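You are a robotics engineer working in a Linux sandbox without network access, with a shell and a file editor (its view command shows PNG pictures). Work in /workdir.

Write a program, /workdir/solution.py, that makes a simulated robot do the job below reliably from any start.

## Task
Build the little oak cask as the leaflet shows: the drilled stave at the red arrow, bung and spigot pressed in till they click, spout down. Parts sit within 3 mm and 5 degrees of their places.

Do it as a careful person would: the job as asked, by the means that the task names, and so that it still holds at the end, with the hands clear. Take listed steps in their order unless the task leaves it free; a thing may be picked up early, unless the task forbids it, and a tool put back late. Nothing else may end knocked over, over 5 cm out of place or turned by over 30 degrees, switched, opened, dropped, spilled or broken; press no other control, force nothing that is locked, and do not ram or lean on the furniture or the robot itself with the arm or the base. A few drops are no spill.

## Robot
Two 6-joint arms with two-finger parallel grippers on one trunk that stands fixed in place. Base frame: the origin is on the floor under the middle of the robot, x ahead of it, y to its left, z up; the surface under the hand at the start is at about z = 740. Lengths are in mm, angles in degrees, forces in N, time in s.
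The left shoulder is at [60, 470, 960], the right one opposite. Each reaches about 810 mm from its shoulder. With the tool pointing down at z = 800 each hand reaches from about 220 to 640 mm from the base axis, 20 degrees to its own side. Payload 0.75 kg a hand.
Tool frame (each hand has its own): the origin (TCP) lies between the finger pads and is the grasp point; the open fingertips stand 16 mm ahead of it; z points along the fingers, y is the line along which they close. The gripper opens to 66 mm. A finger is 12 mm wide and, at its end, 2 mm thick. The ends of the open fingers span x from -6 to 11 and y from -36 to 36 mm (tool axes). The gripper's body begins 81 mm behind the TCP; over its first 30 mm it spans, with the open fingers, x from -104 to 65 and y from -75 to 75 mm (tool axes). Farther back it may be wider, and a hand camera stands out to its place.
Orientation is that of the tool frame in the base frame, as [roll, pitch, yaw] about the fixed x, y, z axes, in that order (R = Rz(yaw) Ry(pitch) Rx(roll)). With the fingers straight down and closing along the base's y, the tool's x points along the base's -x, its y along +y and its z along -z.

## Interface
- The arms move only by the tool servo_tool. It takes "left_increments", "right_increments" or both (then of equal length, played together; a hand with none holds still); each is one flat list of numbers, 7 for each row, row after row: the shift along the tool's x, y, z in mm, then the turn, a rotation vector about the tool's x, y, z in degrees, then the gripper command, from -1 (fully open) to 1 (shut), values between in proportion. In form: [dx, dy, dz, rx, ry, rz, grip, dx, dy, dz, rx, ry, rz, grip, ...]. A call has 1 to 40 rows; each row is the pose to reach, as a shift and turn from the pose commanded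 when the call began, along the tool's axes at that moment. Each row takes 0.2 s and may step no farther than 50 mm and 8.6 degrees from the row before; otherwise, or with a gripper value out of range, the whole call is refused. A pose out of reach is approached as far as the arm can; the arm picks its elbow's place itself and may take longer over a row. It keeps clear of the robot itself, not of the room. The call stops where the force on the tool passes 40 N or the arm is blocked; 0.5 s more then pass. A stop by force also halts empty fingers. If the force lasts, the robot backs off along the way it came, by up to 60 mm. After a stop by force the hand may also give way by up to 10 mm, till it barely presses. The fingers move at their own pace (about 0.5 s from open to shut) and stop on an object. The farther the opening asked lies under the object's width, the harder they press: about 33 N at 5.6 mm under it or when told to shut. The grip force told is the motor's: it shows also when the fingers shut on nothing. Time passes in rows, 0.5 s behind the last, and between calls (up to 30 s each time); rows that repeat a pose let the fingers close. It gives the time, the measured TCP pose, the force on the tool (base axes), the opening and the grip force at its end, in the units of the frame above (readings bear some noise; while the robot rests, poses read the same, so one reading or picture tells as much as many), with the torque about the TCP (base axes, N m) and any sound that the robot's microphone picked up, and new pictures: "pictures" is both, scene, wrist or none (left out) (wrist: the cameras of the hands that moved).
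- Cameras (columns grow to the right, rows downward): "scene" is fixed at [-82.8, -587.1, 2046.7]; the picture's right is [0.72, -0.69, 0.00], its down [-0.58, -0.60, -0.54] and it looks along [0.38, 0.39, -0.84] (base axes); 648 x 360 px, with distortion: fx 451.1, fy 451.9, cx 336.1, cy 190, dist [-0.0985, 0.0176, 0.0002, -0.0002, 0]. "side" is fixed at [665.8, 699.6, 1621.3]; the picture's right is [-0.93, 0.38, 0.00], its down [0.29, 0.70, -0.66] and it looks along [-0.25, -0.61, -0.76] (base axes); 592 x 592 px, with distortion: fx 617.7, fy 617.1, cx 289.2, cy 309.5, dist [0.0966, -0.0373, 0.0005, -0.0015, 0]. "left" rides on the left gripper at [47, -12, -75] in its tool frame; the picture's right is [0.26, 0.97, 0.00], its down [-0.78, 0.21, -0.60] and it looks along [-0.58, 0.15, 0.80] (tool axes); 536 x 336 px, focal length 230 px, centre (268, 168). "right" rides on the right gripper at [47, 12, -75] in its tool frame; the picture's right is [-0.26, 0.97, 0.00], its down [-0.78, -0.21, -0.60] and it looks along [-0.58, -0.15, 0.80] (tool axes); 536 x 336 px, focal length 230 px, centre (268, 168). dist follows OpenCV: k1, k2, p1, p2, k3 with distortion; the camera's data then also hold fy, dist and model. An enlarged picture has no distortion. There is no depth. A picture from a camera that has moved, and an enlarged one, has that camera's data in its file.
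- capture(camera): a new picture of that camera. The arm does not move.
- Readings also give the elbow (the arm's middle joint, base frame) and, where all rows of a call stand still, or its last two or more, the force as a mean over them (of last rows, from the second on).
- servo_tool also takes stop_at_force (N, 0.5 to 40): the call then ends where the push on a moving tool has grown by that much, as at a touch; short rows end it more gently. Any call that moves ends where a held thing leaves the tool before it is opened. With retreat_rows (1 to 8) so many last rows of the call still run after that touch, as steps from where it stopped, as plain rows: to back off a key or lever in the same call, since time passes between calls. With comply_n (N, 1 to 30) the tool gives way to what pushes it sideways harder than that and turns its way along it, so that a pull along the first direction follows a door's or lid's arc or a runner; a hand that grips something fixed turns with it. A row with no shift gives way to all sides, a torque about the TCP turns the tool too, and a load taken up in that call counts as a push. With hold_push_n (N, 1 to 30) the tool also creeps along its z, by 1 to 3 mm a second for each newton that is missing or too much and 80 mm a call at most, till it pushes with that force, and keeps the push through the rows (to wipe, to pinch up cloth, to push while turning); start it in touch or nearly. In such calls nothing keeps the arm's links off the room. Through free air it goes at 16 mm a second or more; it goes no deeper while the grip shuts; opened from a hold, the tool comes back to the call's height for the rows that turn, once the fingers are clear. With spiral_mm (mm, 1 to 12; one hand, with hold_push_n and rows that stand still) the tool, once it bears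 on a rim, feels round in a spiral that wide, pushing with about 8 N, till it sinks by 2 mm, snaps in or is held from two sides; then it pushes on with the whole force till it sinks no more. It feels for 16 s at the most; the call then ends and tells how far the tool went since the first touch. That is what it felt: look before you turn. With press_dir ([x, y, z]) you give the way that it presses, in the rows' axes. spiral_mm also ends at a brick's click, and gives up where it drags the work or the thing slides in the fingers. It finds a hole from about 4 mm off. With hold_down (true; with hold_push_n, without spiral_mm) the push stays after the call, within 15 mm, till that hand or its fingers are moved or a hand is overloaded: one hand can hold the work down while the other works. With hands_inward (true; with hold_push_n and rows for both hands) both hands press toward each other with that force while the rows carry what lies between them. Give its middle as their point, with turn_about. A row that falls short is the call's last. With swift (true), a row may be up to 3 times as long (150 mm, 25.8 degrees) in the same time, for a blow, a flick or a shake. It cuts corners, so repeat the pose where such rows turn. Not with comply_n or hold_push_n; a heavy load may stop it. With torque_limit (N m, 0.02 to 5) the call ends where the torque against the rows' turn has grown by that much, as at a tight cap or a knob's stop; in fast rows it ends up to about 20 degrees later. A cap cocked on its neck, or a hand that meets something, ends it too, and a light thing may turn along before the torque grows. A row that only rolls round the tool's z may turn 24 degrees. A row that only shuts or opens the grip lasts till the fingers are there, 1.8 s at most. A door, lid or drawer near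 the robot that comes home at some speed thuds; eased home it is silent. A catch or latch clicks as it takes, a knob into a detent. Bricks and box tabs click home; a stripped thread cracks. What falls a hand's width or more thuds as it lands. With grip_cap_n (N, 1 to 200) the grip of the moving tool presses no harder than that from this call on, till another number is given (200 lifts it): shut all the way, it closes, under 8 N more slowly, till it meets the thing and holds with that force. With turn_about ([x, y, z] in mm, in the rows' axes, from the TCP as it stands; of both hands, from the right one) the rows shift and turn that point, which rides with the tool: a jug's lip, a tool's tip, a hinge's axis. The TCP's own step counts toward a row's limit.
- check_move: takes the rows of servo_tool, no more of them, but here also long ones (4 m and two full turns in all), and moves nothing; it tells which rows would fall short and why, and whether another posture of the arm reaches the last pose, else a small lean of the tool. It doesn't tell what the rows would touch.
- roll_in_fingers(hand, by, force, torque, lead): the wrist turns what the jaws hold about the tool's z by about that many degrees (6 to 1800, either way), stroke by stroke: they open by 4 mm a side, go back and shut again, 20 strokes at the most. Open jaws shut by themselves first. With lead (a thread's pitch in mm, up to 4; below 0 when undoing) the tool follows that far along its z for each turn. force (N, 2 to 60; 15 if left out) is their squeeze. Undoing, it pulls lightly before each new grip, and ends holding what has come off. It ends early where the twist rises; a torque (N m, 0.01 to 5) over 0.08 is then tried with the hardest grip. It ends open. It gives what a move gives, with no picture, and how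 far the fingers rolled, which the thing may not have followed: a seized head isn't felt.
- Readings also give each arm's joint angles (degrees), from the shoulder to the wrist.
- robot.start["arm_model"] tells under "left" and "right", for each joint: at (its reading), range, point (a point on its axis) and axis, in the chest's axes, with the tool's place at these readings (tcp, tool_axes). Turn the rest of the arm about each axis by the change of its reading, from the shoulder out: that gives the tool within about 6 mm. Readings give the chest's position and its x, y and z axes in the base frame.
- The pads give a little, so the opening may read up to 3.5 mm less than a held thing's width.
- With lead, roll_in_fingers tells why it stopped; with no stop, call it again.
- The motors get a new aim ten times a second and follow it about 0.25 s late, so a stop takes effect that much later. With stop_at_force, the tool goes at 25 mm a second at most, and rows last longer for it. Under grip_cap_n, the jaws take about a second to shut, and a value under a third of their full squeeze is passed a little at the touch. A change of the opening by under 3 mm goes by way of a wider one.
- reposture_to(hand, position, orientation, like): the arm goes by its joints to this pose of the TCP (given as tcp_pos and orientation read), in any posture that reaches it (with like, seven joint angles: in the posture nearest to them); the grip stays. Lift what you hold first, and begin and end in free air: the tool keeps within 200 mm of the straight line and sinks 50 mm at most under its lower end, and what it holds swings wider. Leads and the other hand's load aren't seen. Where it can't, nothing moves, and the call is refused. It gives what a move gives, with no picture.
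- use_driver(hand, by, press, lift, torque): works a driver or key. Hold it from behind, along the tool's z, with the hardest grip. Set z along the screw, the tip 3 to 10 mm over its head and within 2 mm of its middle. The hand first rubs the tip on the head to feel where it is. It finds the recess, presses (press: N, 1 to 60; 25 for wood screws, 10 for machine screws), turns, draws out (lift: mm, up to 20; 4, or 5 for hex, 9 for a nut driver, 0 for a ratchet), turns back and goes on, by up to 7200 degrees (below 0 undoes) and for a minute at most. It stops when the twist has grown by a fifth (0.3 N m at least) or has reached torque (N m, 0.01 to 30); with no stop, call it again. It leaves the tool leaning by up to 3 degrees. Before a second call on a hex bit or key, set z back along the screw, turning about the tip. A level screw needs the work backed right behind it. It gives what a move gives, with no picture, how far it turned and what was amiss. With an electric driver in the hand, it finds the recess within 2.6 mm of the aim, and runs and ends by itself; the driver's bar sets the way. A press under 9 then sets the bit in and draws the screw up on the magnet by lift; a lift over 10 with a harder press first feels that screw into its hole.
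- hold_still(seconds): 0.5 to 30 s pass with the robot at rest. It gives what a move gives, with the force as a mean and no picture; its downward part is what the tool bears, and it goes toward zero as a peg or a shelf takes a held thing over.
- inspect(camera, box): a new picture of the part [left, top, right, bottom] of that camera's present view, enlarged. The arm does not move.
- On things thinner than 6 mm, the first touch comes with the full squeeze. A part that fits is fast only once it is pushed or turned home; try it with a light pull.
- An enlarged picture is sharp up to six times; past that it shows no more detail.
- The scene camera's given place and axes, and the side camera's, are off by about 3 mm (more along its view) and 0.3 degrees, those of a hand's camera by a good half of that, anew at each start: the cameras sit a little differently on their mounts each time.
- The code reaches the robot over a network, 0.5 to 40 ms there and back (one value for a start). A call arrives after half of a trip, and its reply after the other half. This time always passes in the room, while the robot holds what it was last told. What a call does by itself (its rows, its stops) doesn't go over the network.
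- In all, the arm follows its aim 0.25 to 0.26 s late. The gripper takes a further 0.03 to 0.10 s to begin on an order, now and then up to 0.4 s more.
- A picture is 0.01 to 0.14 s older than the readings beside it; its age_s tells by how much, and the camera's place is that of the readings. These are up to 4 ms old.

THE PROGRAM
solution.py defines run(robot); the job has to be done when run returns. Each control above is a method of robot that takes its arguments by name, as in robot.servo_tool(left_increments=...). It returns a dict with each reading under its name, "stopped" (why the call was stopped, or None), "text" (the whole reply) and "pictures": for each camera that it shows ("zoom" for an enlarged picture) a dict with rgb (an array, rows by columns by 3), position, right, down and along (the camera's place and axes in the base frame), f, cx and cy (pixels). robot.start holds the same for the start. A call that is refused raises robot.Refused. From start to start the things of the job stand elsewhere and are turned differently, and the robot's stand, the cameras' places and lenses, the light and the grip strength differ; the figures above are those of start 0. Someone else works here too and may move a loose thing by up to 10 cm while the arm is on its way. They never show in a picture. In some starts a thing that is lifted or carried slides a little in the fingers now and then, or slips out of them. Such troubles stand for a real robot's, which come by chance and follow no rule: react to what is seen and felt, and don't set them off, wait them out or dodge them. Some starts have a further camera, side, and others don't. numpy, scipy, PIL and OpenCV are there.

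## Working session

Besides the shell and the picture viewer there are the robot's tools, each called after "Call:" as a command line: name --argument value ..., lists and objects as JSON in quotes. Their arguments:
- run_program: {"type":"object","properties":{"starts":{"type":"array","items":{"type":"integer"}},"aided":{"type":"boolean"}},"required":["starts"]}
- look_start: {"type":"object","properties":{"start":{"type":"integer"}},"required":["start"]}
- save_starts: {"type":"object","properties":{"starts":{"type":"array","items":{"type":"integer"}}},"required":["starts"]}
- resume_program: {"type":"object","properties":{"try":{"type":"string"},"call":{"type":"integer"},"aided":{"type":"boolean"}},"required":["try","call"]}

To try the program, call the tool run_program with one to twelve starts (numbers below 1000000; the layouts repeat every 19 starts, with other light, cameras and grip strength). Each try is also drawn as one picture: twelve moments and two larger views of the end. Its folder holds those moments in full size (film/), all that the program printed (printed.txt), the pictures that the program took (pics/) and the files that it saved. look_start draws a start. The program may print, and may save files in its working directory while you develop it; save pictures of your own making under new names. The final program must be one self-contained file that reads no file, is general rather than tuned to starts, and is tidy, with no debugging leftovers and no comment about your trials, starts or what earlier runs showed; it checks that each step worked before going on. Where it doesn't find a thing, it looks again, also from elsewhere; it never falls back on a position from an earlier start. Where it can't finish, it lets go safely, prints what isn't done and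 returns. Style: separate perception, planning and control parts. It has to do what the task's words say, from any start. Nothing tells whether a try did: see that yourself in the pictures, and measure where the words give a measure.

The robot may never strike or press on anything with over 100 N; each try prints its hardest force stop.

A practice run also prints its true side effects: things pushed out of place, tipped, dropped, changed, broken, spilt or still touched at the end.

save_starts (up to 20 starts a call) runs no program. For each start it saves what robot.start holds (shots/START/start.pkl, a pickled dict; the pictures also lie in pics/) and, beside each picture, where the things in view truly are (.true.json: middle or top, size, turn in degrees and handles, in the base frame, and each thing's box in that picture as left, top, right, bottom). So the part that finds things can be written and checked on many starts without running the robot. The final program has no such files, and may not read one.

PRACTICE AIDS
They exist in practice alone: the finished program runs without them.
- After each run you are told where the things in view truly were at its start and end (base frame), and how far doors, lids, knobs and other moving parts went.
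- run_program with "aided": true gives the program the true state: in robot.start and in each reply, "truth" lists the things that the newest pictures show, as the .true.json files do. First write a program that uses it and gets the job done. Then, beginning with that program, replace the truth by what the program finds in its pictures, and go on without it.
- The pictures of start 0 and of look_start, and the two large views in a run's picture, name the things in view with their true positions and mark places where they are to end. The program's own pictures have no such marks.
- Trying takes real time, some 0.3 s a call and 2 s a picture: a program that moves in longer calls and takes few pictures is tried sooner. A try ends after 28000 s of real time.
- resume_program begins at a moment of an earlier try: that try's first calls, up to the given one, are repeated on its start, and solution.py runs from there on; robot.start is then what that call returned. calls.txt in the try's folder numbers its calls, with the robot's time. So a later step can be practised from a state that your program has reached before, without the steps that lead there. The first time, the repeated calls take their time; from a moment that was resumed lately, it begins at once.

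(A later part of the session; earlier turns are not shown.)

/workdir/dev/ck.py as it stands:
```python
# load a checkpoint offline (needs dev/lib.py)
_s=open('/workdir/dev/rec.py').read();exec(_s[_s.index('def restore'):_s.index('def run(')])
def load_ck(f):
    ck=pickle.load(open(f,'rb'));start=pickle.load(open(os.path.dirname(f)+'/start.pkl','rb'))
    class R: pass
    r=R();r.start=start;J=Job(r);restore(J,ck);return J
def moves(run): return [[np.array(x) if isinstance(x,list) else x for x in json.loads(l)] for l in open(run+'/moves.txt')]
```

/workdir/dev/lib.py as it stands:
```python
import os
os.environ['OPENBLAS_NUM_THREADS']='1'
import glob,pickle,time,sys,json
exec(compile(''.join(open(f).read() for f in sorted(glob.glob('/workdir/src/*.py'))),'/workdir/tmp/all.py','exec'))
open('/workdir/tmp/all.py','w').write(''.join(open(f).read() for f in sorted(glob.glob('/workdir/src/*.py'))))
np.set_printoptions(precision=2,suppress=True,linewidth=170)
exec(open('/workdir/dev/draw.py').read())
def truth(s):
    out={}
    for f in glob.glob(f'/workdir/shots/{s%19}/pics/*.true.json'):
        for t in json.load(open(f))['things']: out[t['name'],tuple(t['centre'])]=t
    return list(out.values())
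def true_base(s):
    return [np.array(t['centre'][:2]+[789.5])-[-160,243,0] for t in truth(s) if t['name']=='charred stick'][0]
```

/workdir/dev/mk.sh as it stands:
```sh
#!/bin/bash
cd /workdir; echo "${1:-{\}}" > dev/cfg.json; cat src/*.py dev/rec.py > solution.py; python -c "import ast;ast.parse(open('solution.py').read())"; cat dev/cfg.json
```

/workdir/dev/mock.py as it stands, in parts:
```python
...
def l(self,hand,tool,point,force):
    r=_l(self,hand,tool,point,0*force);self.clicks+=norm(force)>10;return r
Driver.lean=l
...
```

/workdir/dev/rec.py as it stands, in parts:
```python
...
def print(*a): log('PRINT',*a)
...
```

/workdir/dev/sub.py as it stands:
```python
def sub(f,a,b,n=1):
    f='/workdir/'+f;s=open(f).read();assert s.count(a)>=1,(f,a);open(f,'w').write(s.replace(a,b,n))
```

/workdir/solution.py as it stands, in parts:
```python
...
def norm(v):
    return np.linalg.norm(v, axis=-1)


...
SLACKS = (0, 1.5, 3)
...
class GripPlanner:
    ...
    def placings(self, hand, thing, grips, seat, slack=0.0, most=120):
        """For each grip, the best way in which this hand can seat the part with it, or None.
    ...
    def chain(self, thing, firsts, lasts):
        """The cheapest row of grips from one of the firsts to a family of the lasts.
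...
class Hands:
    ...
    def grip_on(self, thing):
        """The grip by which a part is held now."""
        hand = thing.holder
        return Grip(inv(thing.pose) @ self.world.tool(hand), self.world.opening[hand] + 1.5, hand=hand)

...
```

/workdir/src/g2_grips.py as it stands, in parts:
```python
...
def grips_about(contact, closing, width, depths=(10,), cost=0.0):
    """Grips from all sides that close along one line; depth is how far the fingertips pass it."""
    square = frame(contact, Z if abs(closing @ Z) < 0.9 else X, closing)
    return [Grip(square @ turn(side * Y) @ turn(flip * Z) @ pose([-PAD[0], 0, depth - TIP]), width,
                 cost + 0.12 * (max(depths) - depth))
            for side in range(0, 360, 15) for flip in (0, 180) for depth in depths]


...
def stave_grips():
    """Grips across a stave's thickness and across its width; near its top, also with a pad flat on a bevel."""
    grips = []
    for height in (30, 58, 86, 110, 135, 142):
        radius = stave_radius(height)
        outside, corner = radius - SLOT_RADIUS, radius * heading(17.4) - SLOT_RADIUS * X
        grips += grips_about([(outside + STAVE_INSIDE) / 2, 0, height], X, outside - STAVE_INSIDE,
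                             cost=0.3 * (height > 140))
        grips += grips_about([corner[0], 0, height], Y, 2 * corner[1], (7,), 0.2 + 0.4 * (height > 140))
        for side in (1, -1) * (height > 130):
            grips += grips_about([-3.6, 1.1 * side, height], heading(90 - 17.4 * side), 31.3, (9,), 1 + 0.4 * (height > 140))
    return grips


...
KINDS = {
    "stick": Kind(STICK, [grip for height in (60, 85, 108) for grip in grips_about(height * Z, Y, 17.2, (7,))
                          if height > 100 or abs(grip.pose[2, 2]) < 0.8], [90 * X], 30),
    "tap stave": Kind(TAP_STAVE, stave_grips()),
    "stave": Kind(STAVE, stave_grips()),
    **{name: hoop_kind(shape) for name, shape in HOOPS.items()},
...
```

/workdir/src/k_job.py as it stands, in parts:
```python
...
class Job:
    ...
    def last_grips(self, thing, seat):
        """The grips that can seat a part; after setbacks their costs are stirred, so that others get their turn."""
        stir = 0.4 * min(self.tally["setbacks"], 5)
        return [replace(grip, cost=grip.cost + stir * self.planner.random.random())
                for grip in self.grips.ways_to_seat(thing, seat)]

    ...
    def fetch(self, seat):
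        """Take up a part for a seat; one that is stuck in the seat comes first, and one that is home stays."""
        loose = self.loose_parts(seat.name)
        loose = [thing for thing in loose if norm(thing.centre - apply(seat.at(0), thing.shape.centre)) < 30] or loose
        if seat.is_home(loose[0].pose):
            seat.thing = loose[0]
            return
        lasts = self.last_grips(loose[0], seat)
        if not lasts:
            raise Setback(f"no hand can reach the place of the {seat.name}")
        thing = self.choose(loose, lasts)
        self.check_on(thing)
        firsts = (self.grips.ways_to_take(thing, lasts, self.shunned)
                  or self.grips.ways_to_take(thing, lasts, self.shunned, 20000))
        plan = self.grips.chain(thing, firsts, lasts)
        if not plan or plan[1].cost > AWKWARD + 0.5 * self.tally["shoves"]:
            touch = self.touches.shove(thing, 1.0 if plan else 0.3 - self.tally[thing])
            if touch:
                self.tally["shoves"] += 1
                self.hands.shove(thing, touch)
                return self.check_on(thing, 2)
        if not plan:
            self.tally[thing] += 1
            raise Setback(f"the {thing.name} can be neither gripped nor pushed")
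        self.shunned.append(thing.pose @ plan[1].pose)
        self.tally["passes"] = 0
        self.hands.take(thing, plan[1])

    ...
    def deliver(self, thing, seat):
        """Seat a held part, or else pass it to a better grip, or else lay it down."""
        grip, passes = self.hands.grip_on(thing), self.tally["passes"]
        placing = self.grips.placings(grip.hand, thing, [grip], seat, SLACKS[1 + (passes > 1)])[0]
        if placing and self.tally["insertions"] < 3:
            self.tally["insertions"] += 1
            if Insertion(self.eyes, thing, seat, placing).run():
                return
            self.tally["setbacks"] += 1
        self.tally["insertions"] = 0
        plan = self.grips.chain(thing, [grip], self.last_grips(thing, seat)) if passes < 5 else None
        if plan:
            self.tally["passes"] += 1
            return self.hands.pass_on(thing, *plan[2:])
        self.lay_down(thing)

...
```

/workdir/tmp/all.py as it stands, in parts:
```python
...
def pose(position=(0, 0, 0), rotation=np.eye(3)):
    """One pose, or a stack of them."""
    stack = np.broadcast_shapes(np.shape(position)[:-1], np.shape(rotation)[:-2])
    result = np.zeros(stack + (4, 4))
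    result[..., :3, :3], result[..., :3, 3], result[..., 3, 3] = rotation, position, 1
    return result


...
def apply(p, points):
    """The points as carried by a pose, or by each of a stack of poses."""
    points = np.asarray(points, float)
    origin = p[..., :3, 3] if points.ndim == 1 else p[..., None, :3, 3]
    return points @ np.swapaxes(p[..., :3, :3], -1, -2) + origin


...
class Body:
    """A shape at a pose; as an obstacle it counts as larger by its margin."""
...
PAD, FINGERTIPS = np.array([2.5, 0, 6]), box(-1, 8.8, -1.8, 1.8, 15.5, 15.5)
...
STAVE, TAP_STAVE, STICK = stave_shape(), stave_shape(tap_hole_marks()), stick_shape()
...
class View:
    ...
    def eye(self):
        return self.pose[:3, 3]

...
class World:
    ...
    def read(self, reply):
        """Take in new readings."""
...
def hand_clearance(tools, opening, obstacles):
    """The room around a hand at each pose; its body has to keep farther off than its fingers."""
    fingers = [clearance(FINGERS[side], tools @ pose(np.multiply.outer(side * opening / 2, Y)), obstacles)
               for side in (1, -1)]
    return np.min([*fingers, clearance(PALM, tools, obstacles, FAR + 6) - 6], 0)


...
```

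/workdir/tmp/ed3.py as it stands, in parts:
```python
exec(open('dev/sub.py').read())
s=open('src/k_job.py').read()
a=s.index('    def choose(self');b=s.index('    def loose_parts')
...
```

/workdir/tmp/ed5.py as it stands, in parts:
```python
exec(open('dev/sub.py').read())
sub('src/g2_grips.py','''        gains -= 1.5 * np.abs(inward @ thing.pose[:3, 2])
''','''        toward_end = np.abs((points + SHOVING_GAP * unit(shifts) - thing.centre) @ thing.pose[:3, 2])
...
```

View /workdir/tmp/m.png

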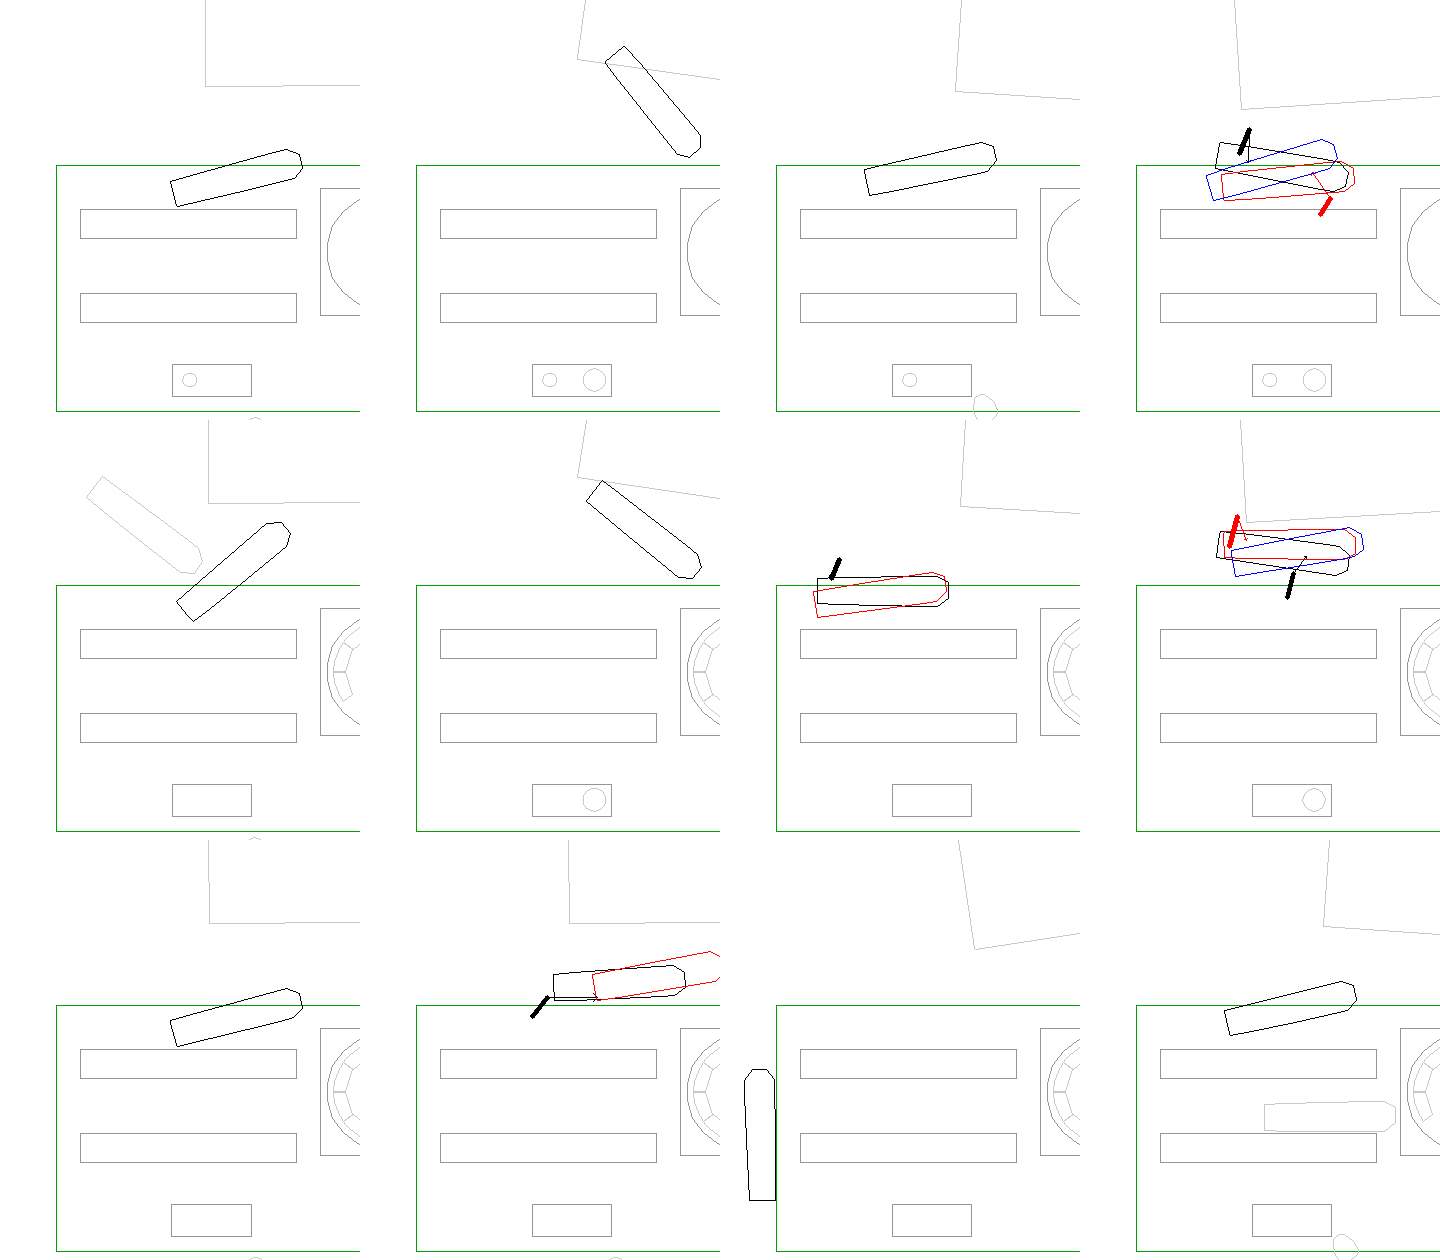

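```bash
cd /workdir && grep -v " v[0-9]" runs/023_start37/log.txt | grep -E "shove|PRINT|check_on|take |grip left 0|STOPPED|pass_on|insertion" | awk '$1>=560 && $1<=830' | cut -c1-190; python - <<'EOF'
exec(open('/workdir/dev/lib.py').read())
for s in range(19):
    b=true_base(s);out=[]
    for t in truth(s):
        c=np.array(t['centre'])-b
        if 'stave' in t['name'] and c[2]<10: out.append(f"({c[0]:.0f},{c[1]:.0f},{c[2]:.0f}|{t.get('turn',t.get('yaw'))})")
    print(s,round(b[0]),*out)
print(truth(0)[3])
EOF
```

```text
 563 1152.8   260  insertion stave@[-137.  157.  148.] S(144) P(c1.3,s0,o22) G(right,w10,o66,c0.0,f-1,p[ -2.  -1. 140.],y[ 1.   -0.04  0.01],z[-0.02 -0.5  -0.87])
 585 1191.9   279  check_on stave@[-55. 428. -39.]
 591 1206.3   285  take stave@[-55. 428. -38.] G(left,w33,o51,c0.2,f308,p[ -3.   0. 134.],y[-0. -1.  0.],z[0.97 0.   0.26])
 597 1218.5   285   grip left 0.0 -> 29.7 F [3.2, 0.7, 4.8]
 598 1219.9   285   STOPPED servo_tool stopped in row 5 (left hand): the held thing left the tool; the commanded pose is now the measured one
 598 1219.9   285  PRINT Setback: the stave has slipped out.
 614 1250.5   300  check_on stave@[-53. 429. -43.]
 620 1270.6   344  PRINT Setback: the stave can be neither gripped nor pushed.
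 620 1270.6   348  check_on stave@[-54. 429. -44.]
 626 1307.9   394  take stave@[-54. 428. -43.] G(left,w36,o55,c4.8,f-1,p[-6.  1. 23.],y[ 0.13 -0.99 -0.06],z[0.96 0.11 0.27])
 628 1341.6   394  PRINT Setback: the stave has shifted.
 628 1341.6   397  check_on stave@[-53. 429. -45.]
 634 1355.4   438  PRINT Setback: the stave can be neither gripped nor pushed.
 634 1355.4   442  check_on stave@[-54. 429. -43.]
 640 1395.5   483  PRINT Setback: the stave can be neither gripped nor pushed.
 640 1395.5   488  check_on stave@[-54. 429. -44.]
 646 1440.0   526  PRINT Setback: the stave can be neither gripped nor pushed.
 646 1440.0   531  check_on stave@[-54. 429. -44.]
 652 1480.9   573  take stave@[-54. 428. -42.] G(left,w34,o53,c3.8,f-1,p[-8. -0. 76.],y[ 0.07 -1.    0.03],z[0.97 0.07 0.21])
 654 1516.1   574  PRINT Setback: the stave has shifted.
 654 1516.1   578  check_on stave@[-53. 427. -44.]
 660 1528.6   602  take stave@[-54. 430. -42.] G(left,w33,o51,c2.2,f-1,p[-10.   3. 120.],y[-0.   -1.   -0.02],z[ 0.85 -0.02  0.53])
 666 1562.2   602   grip left 0.0 -> 31.5 F [2.5, 3.2, 6.3]
 667 1564.0   602   STOPPED servo_tool stopped in row 7 (left hand): the held thing left the tool; the commanded pose is now the measured one
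 667 1564.0   603  PRINT Setback: the stave has slipped out.
 682 1588.7   613  check_on stave@[-52. 432. -44.]
 688 1607.4   656  take stave@[-52. 432. -43.] G(left,w36,o43,c4.1,f-1,p[-5. -3. 30.],y[ 0.1  -0.99 -0.02],z[ 0.97  0.1  -0.21])
 694 1645.6   657   grip left 0.0 -> 34.4 F [-4.0, 0.5, 2.8]
 696 1647.6   659  pass_on stave@[-53. 433. -17.] G(right,w34,o66,c5.7,f276,p[  4.   0. 108.],y[0. 1. 0.],z[-0.71  0.    0.71]) .
 708 1672.8   662  pass_on stave@[-122.  134.  212.] G(left,w9,o66,c2.8,f428,p[ -2.   0. 142.],y[-1. -0. -0.],z[ 0.    0.5  -0.87]) .
 718 1700.8   663   grip left 0.0 -> 9.0 F [-3.0, 5.3, 2.2]
 722 1704.5   664  insertion stave@[-69. -99. 126.] S(-144) P(c1.2,s0,o22) G(left,w10,o66,c0.0,f-1,p[ -2.  -4. 138.],y[-1.    0.04 -0.01],z[ 0.03  0.54 -0.84])
 760 1790.3   704  check_on iron hoop@[  22. -394.  -29.]
 764 1810.5   705  take iron hoop@[  22. -393.  -32.] G(right,w3,o21,c0.4,f15,p[-13. -60.  22.],y[ 0.26  0.97 -0.  ],z[ 0.68 -0.18 -0.71])
 772 1825.7   706  insertion iron hoop@[  30. -398.   -4.] S(0) P(c1.7,s121.30000000000001,o16) G(right,w4,o66,c0.0,f-1,p[-14. -60.  21.],y[0.14 0.99 0.  ],z[ 0.7  -0.09 -0.71])
 816 1876.5   722  check_on steel hoop@[-138. -189.  -34.]
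 819 1889.8   725  take steel hoop@[-138. -189.  -34.] G(right,w3,o21,c0.2,f13,p[  1. -59.  18.],y[ 0.  1. -0.],z[ 0.5  -0.   -0.87])
 828 1906.6   726  insertion steel hoop@[-132. -191.   -4.] S(0) P(c2.4,s70.3,o15) G(right,w3,o66,c0.0,f-1,p[  1. -59.  17.],y[-0.06  1.   -0.  ],z[ 0.5   0.03 -0.87])
0 518 (-44,160,-14|-72.0) (-11,370,-32|-176.0) (154,328,-34|-89.0) (110,274,-26|154.0) (121,90,-36|31.0) (-121,384,-34|121.0) (-106,424,-26|-169.0) (-58,248,-16|80.0)
1 568 (-21,193,-18|178.0) (9,434,-22|139.0) (165,296,-28|-88.0) (95,269,-30|-141.0) (107,210,-24|164.0) (-97,506,-40|-5.0) (43,419,-34|-79.0) (-19,213,-34|-168.0)
2 518 (-117,105,-34|-176.0) (96,369,-22|-82.0) (88,294,-34|-174.0) (-18,249,-34|11.0) (149,229,-34|-45.0) (119,81,-32|-151.0) (-72,499,-40|6.0) (-166,349,-32|32.0)
3 518 (-73,91,-24|-88.0) (82,395,-34|38.0) (-28,327,-34|-172.0) (-18,268,-16|-169.0) (127,157,-0|103.0) (-113,463,-44|117.0) (-115,419,-36|118.0)
4 518 (52,200,-14|-71.0) (116,462,-44|89.0) (124,449,-30|-179.0) (83,342,-32|15.0) (138,283,-40|5.0) (131,131,-10|-85.0) (-187,440,-42|81.0) (62,306,-16|80.0) (-31,332,-22|-178.0)
5 518 (86,376,-26|88.0) (165,303,-38|104.0) (76,250,-18|103.0) (125,164,-38|20.0) (-137,489,-36|102.0) (-131,398,-30|6.0) (-52,288,-16|106.0)
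6 518 (-57,145,-14|-83.0) (212,428,-44|100.0) (193,369,-40|-76.0) (128,238,-38|148.0) (69,190,-12|64.0) (26,404,-32|-63.0) (74,255,-18|80.0)
7 518 (-132,135,-26|153.0) (179,377,-42|112.0) (183,358,-28|-9.0) (93,183,-34|-165.0) (51,166,-14|-55.0) (-121,336,-34|-169.0) (26,345,-14|-32.0)
8 518 (-8,341,-34|-4.0) (231,273,-44|119.0) (-70,163,-4|93.0) (184,135,-10|-90.0) (-12,522,-44|171.0) (53,254,-14|-99.0)
9 468 (3,212,-16|134.0) (-88,439,-26|132.0) (90,298,-34|-173.0) (186,203,-18|-105.0) (184,111,-20|-50.0) (-101,449,-44|-88.0) (-103,346,-16|108.0)
10 468 (-114,130,-34|-176.0) (185,293,-38|27.0) (-79,437,-38|114.0) (133,227,-20|-143.0) (139,214,-34|-71.0) (21,100,-12|-116.0) (34,425,-34|-75.0)
11 518 (-137,127,-34|156.0) (203,301,-34|-125.0) (83,284,-34|-2.0) (185,229,-42|113.0) (6,181,10|155.0) (-92,399,-34|-74.0)
12 518 (-7,364,-34|163.0) (156,336,-34|-64.0) (150,278,-34|-68.0) (179,185,-32|-37.0) (-5,383,-16|-115.0)
13 518 (-117,201,-34|176.0) (205,366,-40|-64.0) (98,271,-34|-173.0) (161,197,-28|-85.0) (63,199,-24|0.0) (-78,419,-36|-112.0) (-20,210,-34|-173.0)
14 568 (-93,145,-6|-38.0) (-13,326,-34|-174.0) (121,424,-40|41.0) (105,216,-34|-167.0) (-31,167,-34|-179.0) (-128,453,-34|12.0) (-42,290,-16|83.0)
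15 568 (-21,207,-32|10.0) (37,404,-34|-89.0) (85,401,-14|-11.0) (106,227,-34|170.0) (16,404,-18|-39.0) (-119,290,-34|179.0) (31,307,-14|-94.0)
16 518 (60,94,-22|-94.0) (183,413,-44|141.0) (223,346,-40|-60.0) (112,323,-32|4.0) (-238,372,-40|128.0) (-17,285,-34|-167.0) (30,230,-12|-76.0)
17 518 (165,372,-36|-91.0) (74,340,-22|72.0) (-91,247,-12|63.0) (65,263,-16|61.0) (60,169,-14|-94.0) (-119,375,-24|-165.0) (-110,254,-34|1.0)
18 518 (79,303,-24|104.0) (189,302,-40|-54.0) (-18,299,-32|8.0) (162,176,6|84.0) (80,124,-24|-81.0) (-55,429,-44|-90.0)
{'name': 'oak stave', 'centre': [672.0, 308.0, 755.0], 'size': [38.0, 17.0, 164.0], 'yaw': -89.0, 'tilt': 95, 'foot_top_z': [740.0, 770.0], 'box': [239, 175, 264, 225]}
```

```bash
cd /workdir && cat > tmp/ed.py <<'EOF'
exec(open('dev/sub.py').read())
sub('src/g2_grips.py','''    """Grips across a stave's thickness and across its width; near its top, also with a pad flat on a bevel."""
    grips = []
''','''    """Grips across a stave's or its tenon's thickness and width; near its top, also with a pad flat on a bevel."""
    grips = [grip for height in (-8.5, -11) for closing, width, depths in ((X, 7, (9,)), (Y, 18, (6.5, 4.5)))
             for grip in grips_about(height * Z, closing, width, depths, -0.1 * height)]
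''')
EOF
python tmp/ed.py; cat > tmp/t.py <<'EOF'
exec(open('dev/lib.py').read());exec(open('dev/ck.py').read());exec(open('dev/fake.py').read())
K=KINDS['stave'];T=[g for g in K.grips if apply(g.pose,PAD)[2]<3]
print(len(K.grips),len(T))
for g in T:
    if abs(g.width-18)<1: print(round(g.cost,2),apply(g.pose,[3.9,0,15.5]),g.pose[:3,2],g.pose[:3,0], hand_clearance(g.pose[None],np.array([23.]),[Body('',STAVE,np.eye(4))]))
EOF
timeout 500 python -u tmp/t.py | head -70
```

```text
661 118
0.85 [ 1.4  0.  -2.5] [0. 0. 1.] [1. 0. 0.] [2.5]
1.09 [ 1.4  0.  -4.5] [0. 0. 1.] [1. 0. 0.] [2.5]
0.85 [-1.4  0.  -2.5] [0. 0. 1.] [-1.  0.  0.] [2.5]
1.09 [-1.4  0.  -4.5] [0. 0. 1.] [-1.  0.  0.] [2.5]
0.85 [ 2.91  0.   -3.07] [0.26 0.   0.97] [ 0.97  0.   -0.26] [1.8]
1.09 [ 2.39  0.   -5.  ] [0.26 0.   0.97] [ 0.97  0.   -0.26] [2.5]
0.85 [ 0.2   0.   -2.34] [0.26 0.   0.97] [-0.97  0.    0.26] [1.07]
1.09 [-0.32  0.   -4.27] [0.26 0.   0.97] [-0.97  0.    0.26] [2.5]
0.85 [ 4.21  0.   -4.  ] [0.5  0.   0.87] [ 0.87  0.   -0.5 ] [1.55]
1.09 [ 3.21  0.   -5.74] [0.5  0.   0.87] [ 0.87  0.   -0.5 ] [2.5]
1.09 [ 0.79  0.   -4.34] [0.5  0.   0.87] [-0.87  0.    0.5 ] [1.89]
0.85 [ 5.23  0.   -5.25] [0.71 0.   0.71] [ 0.71  0.   -0.71] [1.78]
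1.09 [ 3.82  0.   -6.66] [0.71 0.   0.71] [ 0.71  0.   -0.71] [2.5]
1.09 [ 1.84  0.   -4.68] [0.71 0.   0.71] [-0.71  0.    0.71] [1.22]
0.85 [ 5.9   0.   -6.71] [0.87 0.   0.5 ] [ 0.5   0.   -0.87] [2.47]
1.09 [ 4.16  0.   -7.71] [0.87 0.   0.5 ] [ 0.5   0.   -0.87] [2.5]
1.09 [ 2.76  0.   -5.29] [0.87 0.   0.5 ] [-0.5   0.    0.87] [1.04]
0.85 [ 6.16  0.   -8.3 ] [0.97 0.   0.26] [ 0.26  0.   -0.97] [2.5]
1.09 [ 4.23  0.   -8.82] [0.97 0.   0.26] [ 0.26  0.   -0.97] [2.5]
0.85 [ 5.43  0.   -5.59] [0.97 0.   0.26] [-0.26  0.    0.97] [0.65]
1.09 [ 3.5   0.   -6.11] [0.97 0.   0.26] [-0.26  0.    0.97] [1.17]
0.85 [ 6.   0.  -9.9] [1. 0. 0.] [ 0.  0. -1.] [1.81]
1.09 [ 4.   0.  -9.9] [1. 0. 0.] [ 0.  0. -1.] [1.81]
1.09 [  3.5    0.   -10.89] [ 0.97  0.   -0.26] [-0.26  0.   -0.97] [0.84]
1.09 [-4.   0.  -9.9] [-1.  0. -0.] [ 0.  0. -1.] [1.81]
0.85 [-5.43  0.   -5.59] [-0.97  0.    0.26] [0.26 0.   0.97] [0.52]
1.09 [-3.5   0.   -6.11] [-0.97  0.    0.26] [0.26 0.   0.97] [1.05]
0.85 [-6.16  0.   -8.3 ] [-0.97  0.    0.26] [-0.26  0.   -0.97] [2.2]
1.09 [-4.23  0.   -8.82] [-0.97  0.    0.26] [-0.26  0.   -0.97] [2.5]
1.09 [-2.76  0.   -5.29] [-0.87  0.    0.5 ] [0.5  0.   0.87] [1.04]
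0.85 [-5.9   0.   -6.71] [-0.87  0.    0.5 ] [-0.5   0.   -0.87] [2.47]
1.09 [-4.16  0.   -7.71] [-0.87  0.    0.5 ] [-0.5   0.   -0.87] [2.5]
1.09 [-1.84  0.   -4.68] [-0.71  0.    0.71] [0.71 0.   0.71] [1.22]
0.85 [-5.23  0.   -5.25] [-0.71  0.    0.71] [-0.71  0.   -0.71] [1.78]
1.09 [-3.82  0.   -6.66] [-0.71  0.    0.71] [-0.71  0.   -0.71] [2.5]
1.09 [-0.79  0.   -4.34] [-0.5   0.    0.87] [0.87 0.   0.5 ] [1.89]
0.85 [-4.21  0.   -4.  ] [-0.5   0.    0.87] [-0.87  0.   -0.5 ] [1.55]
1.09 [-3.21  0.   -5.74] [-0.5   0.    0.87] [-0.87  0.   -0.5 ] [2.5]
0.85 [-0.2   0.   -2.34] [-0.26  0.    0.97] [0.97 0.   0.26] [1.07]
1.09 [ 0.32  0.   -4.27] [-0.26  0.    0.97] [0.97 0.   0.26] [2.5]
0.85 [-2.91  0.   -3.07] [-0.26  0.    0.97] [-0.97  0.   -0.26] [1.8]
1.09 [-2.39  0.   -5.  ] [-0.26  0.    0.97] [-0.97  0.   -0.26] [2.5]
1.1 [ 1.4  0.  -5. ] [0. 0. 1.] [1. 0. 0.] [2.5]
1.34 [ 1.4  0.  -7. ] [0. 0. 1.] [1. 0. 0.] [2.5]
1.1 [-1.4  0.  -5. ] [0. 0. 1.] [-1.  0.  0.] [2.5]
1.34 [-1.4  0.  -7. ] [0. 0. 1.] [-1.  0.  0.] [2.5]
1.1 [ 2.91  0.   -5.57] [0.26 0.   0.97] [ 0.97  0.   -0.26] [2.5]
1.34 [ 2.39  0.   -7.5 ] [0.26 0.   0.97] [ 0.97  0.   -0.26] [2.5]
1.1 [ 0.2   0.   -4.84] [0.26 0.   0.97] [-0.97  0.    0.26] [2.5]
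1.34 [-0.32  0.   -6.77] [0.26 0.   0.97] [-0.97  0.    0.26] [2.5]
1.1 [ 4.21  0.   -6.5 ] [0.5  0.   0.87] [ 0.87  0.   -0.5 ] [2.5]
1.34 [ 3.21  0.   -8.24] [0.5  0.   0.87] [ 0.87  0.   -0.5 ] [2.5]
1.1 [ 1.79  0.   -5.1 ] [0.5  0.   0.87] [-0.87  0.    0.5 ] [2.5]
1.34 [ 0.79  0.   -6.84] [0.5  0.   0.87] [-0.87  0.    0.5 ] [2.5]
1.1 [ 5.23  0.   -7.75] [0.71 0.   0.71] [ 0.71  0.   -0.71] [2.5]
1.34 [ 3.82  0.   -9.16] [0.71 0.   0.71] [ 0.71  0.   -0.71] [2.5]
1.1 [ 3.25  0.   -5.77] [0.71 0.   0.71] [-0.71  0.    0.71] [2.3]
1.34 [ 1.84  0.   -7.18] [0.71 0.   0.71] [-0.71  0.    0.71] [2.5]
1.1 [ 5.9   0.   -9.21] [0.87 0.   0.5 ] [ 0.5   0.   -0.87] [2.5]
1.34 [  4.16   0.   -10.21] [0.87 0.   0.5 ] [ 0.5   0.   -0.87] [2.5]
1.1 [ 4.5   0.   -6.79] [0.87 0.   0.5 ] [-0.5   0.    0.87] [2.5]
1.34 [ 2.76  0.   -7.79] [0.87 0.   0.5 ] [-0.5   0.    0.87] [2.5]
1.1 [  6.16   0.   -10.8 ] [0.97 0.   0.26] [ 0.26  0.   -0.97] [2.5]
1.34 [  4.23   0.   -11.32] [0.97 0.   0.26] [ 0.26  0.   -0.97] [2.5]
1.1 [ 5.43  0.   -8.09] [0.97 0.   0.26] [-0.26  0.    0.97] [2.5]
1.34 [ 3.5   0.   -8.61] [0.97 0.   0.26] [-0.26  0.    0.97] [2.5]
1.1 [  6.    0.  -12.4] [1. 0. 0.] [ 0.  0. -1.] [2.4]
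1.34 [  4.    0.  -12.4] [1. 0. 0.] [ 0.  0. -1.] [2.5]
1.1 [ 6.   0.  -9.6] [1. 0. 0.] [-0.  0.  1.] [1.02]Traceback (most recent call last):
  File "/workdir/tmp/t.py", line 5, in <module>
    if abs(g.width-18)<1: print(round(g.cost,2),apply(g.pose,[3.9,0,15.5]),g.pose[:3,2],g.pose[:3,0], hand_clearance(g.pose[None],np.array([23.]),[Body('',STAVE,np.eye(4))]))
                          ~~~~~^^^^^^^^^^^^^^^^^^^^^^^^^^^^^^^^^^^^^^^^^^^^^^^^^^^^^^^^^^^^^^^^^^^^^^^^^^^^^^^^^^^^^^^^^^^^^^^^^^^^^^^^^^^^^^^^^^^^^^^^^^^^^^^^^^^^^^^^^^^^^^^
BrokenPipeError: [Errno 32] Broken pipe
```

```bash
cd /workdir && timeout 570 python -u dev/shove.py
```

```text
7 c3.4 a2.1 borne1
9 c4.7 a6.1 borne1
14 c3.6 a4.1 borne1
15 c6.5 a5.6 borne1 [l 41mm tilt35 room10 5s] c5.3 a2.3 borne1 [l 39mm tilt26 room16 12s] c2.4 a0.8 borne1
022_start26 c1.4 a2.0 borne1
022_start28 c99.0 a6.7 borne1 [l 37mm tilt42 room9 1s] c99.0 a6.0 borne1
022_start33 c6.3 a2.6 borne1 [l 25mm tilt27 room7 5s] c6.5 a0.7 borne1
022_start34 c99.0 a10.0 borne1 [l 27mm tilt33 room11 4s] c10.9 a8.9 borne1 [l 31mm tilt45 room4 2s] c6.8 a7.0 borne1
023_start45 c3.2 a2.0 borne1
023_start45 c99.0 a12.4 borne1 [l 62mm tilt33 room15 3s] c99.0 a10.3 borne1
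023_start37 c1.5 a9.0 borne1
023_start52 c3.4 a0.4 borne1
```

```bash
cd /workdir && (timeout 560 python -u dev/mock.py 14 > tmp/m14.txt 2>&1 &); timeout 500 python -u dev/mock.py 16 > tmp/m16.txt 2>&1; sleep 45; cut -c1-330 tmp/m14.txt tmp/m16.txt
```

```text
0 stick   grip left c0.0 f13 w17   insert left c0.3 s0.0 o30 tilt45 | True cpu 6 sim 47
1 tap stave   grip left c0.5 f408 w9   grip right c0.4 f168 w36   insert right c0.2 s0.0 o49 tilt60 | True cpu 12 sim 67
2 stave   grip left c0.0 f269 w12   grip right c5.8 f121 w15   grip left c3.8 f602 w31   insert left c1.9 s4.0 o44 tilt60 | True cpu 17 sim 80
3 stave   grip left c0.0 f416 w9   grip right c2.5 f118 w15   grip left c0.5 f258 w12   insert left c0.4 s0.0 o25 tilt75 | True cpu 18 sim 75
4 stave   grip left c0.0 f140 w15   grip right c0.5 f347 w12   insert right c0.5 s0.0 o25 tilt45 | True cpu 16 sim 66
5 stave   grip left c0.6 f-1 w36   grip right c2.3 f413 w9   grip left c0.3 f128 w15   insert left c0.2 s0.0 o27 tilt75 | True cpu 22 sim 82
6 stave   grip left c1.3 f-1 w33   grip right c0.4 f137 w15   insert right c0.3 s0.0 o27 tilt75 | True cpu 17 sim 80
7 stave   grip left c0.2 f176 w36   grip right c2.5 f536 w9   insert right c1.8 s0.0 o22 tilt45 | True cpu 11 sim 53
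8 stave   grip left c0.2 f385 w34   grip right c5.7 f179 w36   grip left c3.3 f258 w12   grip right c1.3 f548 w9   insert right c0.6 s0.0 o22 tilt45 | True cpu 26 sim 118
9 stave   grip left c3.6 f-1 w34   grip right c6.1 f127 w15   grip left c4.1 f282 w12   grip right c2.1 f537 w9   insert right c1.0 s0.0 o22 tilt30 | True cpu 28 sim 145
10 stave   grip left c6.3 f-1 w38   grip right c4.7 f581 w33   grip left c5.7 f256 w12   grip right c4.7 f581 w33   insert right c4.1 s7.0 o45 tilt45 | True cpu 79 sim 108
11 iron hoop   grip right c0.4 f15 w3   insert right c1.4 s121.3 o16 tilt45 | True cpu 7 sim 46
12 steel hoop   grip right c0.2 f5 w3   insert right c2.4 s70.3 o15 tilt30 | True cpu 11 sim 40
13 brass hoop   grip right c0.2 f12 w3   insert right c1.8 s15.0 o15 tilt30 | True cpu 7 sim 40
14 lid   grip right c0.0 f30 w40   insert right c0.1 s0.0 o52 tilt45 | True cpu 11 sim 36
15 bung   grip left c0.0 f68 w28   insert left c0.3 s0.0 o40 tilt75 | True cpu 9 sim 53
16 spigot   grip right c0.1 f34 w15   insert right c0.2 s0.0 o28 tilt60   push right   push right   push right | True cpu 9 sim 149
sim 1336 calls 491 pics 386 cpu 314
0 stick   grip left c0.0 f13 w17   insert left c0.3 s0.0 o30 tilt45 | True cpu 5 sim 48
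1 tap stave   grip left c0.0 f202 w15   insert left c0.3 s0.0 o27 tilt60 | True cpu 8 sim 44
2 stave   grip left c0.0 f343 w12   grip right c2.5 f208 w15   grip left c0.5 f333 w12   insert left c0.5 s0.0 o25 tilt60 | True cpu 19 sim 89
3 stave   grip left c0.2 f389 w34   grip right c2.5 f189 w15   grip left c0.5 f336 w12   insert left c0.5 s0.0 o25 tilt30 | True cpu 26 sim 77
4 stave   grip left c0.9 f2 w7   grip right c0.5 f347 w12   insert right c0.5 s0.0 o25 tilt45 | True cpu 24 sim 64
5 stave   grip left c1.7 f-1 w33   grip right c2.5 f118 w15   grip left c0.5 f258 w12   insert left c0.4 s0.0 o25 tilt75 | True cpu 24 sim 98
6 stave   grip left c0.2 f176 w36   grip right c0.5 f279 w12   insert right c0.4 s0.0 o25 tilt75 | True cpu 15 sim 69
7 stave   grip left c0.9 f-1 w38   grip right c3.2 f362 w34   grip left c0.9 f537 w9   insert left c0.6 s0.0 o22 tilt30 | True cpu 25 sim 100
8 stave   grip left c1.5 f-1 w36   grip right c1.9 f547 w9   insert right c1.2 s0.0 o22 tilt45 | True cpu 17 sim 70
9 stave   grip left c1.8 f84 w18   grip right c2.1 f535 w9   insert right c1.8 s4.0 o22 tilt45 | True cpu 21 sim 81
10 stave   grip left c2.0 f-1 w34   grip right c4.0 f176 w36   grip left c1.7 f546 w9   insert left c0.6 s0.0 o22 tilt30 | True cpu 21 sim 119
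11 iron hoop   grip right c0.4 f15 w3   insert right c1.4 s121.3 o16 tilt45 | True cpu 15 sim 43
12 steel hoop   grip right c0.2 f5 w3   insert right c2.4 s70.3 o15 tilt30 | True cpu 13 sim 53
13 brass hoop   grip right c0.2 f5 w3   insert right c2.3 s20.0 o15 tilt30 | True cpu 9 sim 41
14 lid   grip right c0.0 f8 w40   insert right c0.1 s0.0 o52 tilt45 | True cpu 10 sim 47
15 bung   grip left c0.0 f68 w28   insert left c0.3 s0.0 o40 tilt75 | True cpu 10 sim 46
16 spigot   grip left c0.2 f42 w15   insert left c0.2 s0.0 o28 tilt30   push left   push left   push left | True cpu 12 sim 109
sim 1243 calls 447 pics 361 cpu 283
```

```bash
cd /workdir && cat > tmp/ed.py <<'EOF'
exec(open('dev/sub.py').read())
sub('src/k_job.py','''        grip, passes = self.hands.grip_on(thing), self.tally["passes"]
        placing = self.grips.placings(grip.hand, thing, [grip], seat, SLACKS[1 + (passes > 1)])[0]
        if placing''','''        grip, passes = self.hands.grip_on(thing), self.tally["passes"]
        slacks = SLACKS[1:] if passes > 1 or self.tally["planned as last"] else SLACKS[1:2]
        placing = next(filter(None, (self.grips.placings(grip.hand, thing, [grip], seat, slack)[0] for slack in slacks)), None)
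        if placing''')
sub('src/k_job.py','''        plan = self.grips.chain(thing, [grip], self.last_grips(thing, seat)) if passes < 5 else None
        if plan:
            self.tally["passes"] += 1
''','''        lasts = self.last_grips(thing, seat)
        plan = self.grips.chain(thing, [grip], lasts) if passes < 5 else None
        if plan:
            self.tally["passes"] += 1
            self.tally["planned as last"] = any((last.hand, last.family) == (plan[2].hand, plan[2].family) for last in lasts)
''')
sub('src/k_job.py','''        self.tally["passes"] = 0
''','''        self.tally["passes"] = self.tally["planned as last"] = 0
''')
sub('dev/mock.py','norm(force)>10','norm(force)>6.5')
EOF
python tmp/ed.py; timeout 400 python -u dev/mock.py 14 9 | cut -c1-300; dev/mk.sh '{"limit":6000}'; python -c "import ast;ast.parse(open('solution.py').read())"; cp -r src old/src13
```

```text
9 stave   grip left c0.0 f279 w12   grip right c2.1 f537 w9   insert right c1.3 s0.0 o22 tilt30 | True cpu 7 sim 68
10 stave   grip left c0.2 f288 w34   grip right c4.7 f581 w33   insert right c4.1 s7.0 o45 tilt45 | True cpu 8 sim 70
11 iron hoop   grip right c0.4 f15 w3   insert right c1.4 s121.3 o16 tilt45 | True cpu 4 sim 38
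12 steel hoop   grip right c0.2 f5 w3   insert right c2.4 s70.3 o15 tilt30 | True cpu 10 sim 39
13 brass hoop   grip right c0.2 f12 w3   insert right c1.8 s15.0 o15 tilt30 | True cpu 5 sim 42
14 lid   grip right c0.0 f30 w40   insert right c0.1 s0.0 o52 tilt45 | True cpu 9 sim 42
15 bung   grip left c0.0 f68 w28   insert left c0.3 s0.0 o40 tilt75 | True cpu 10 sim 49
16 spigot   grip right c0.1 f34 w15   insert right c0.2 s0.0 o28 tilt60 | True cpu 4 sim 35
sim 437 calls 156 pics 134 cpu 61
{"limit":6000}
```

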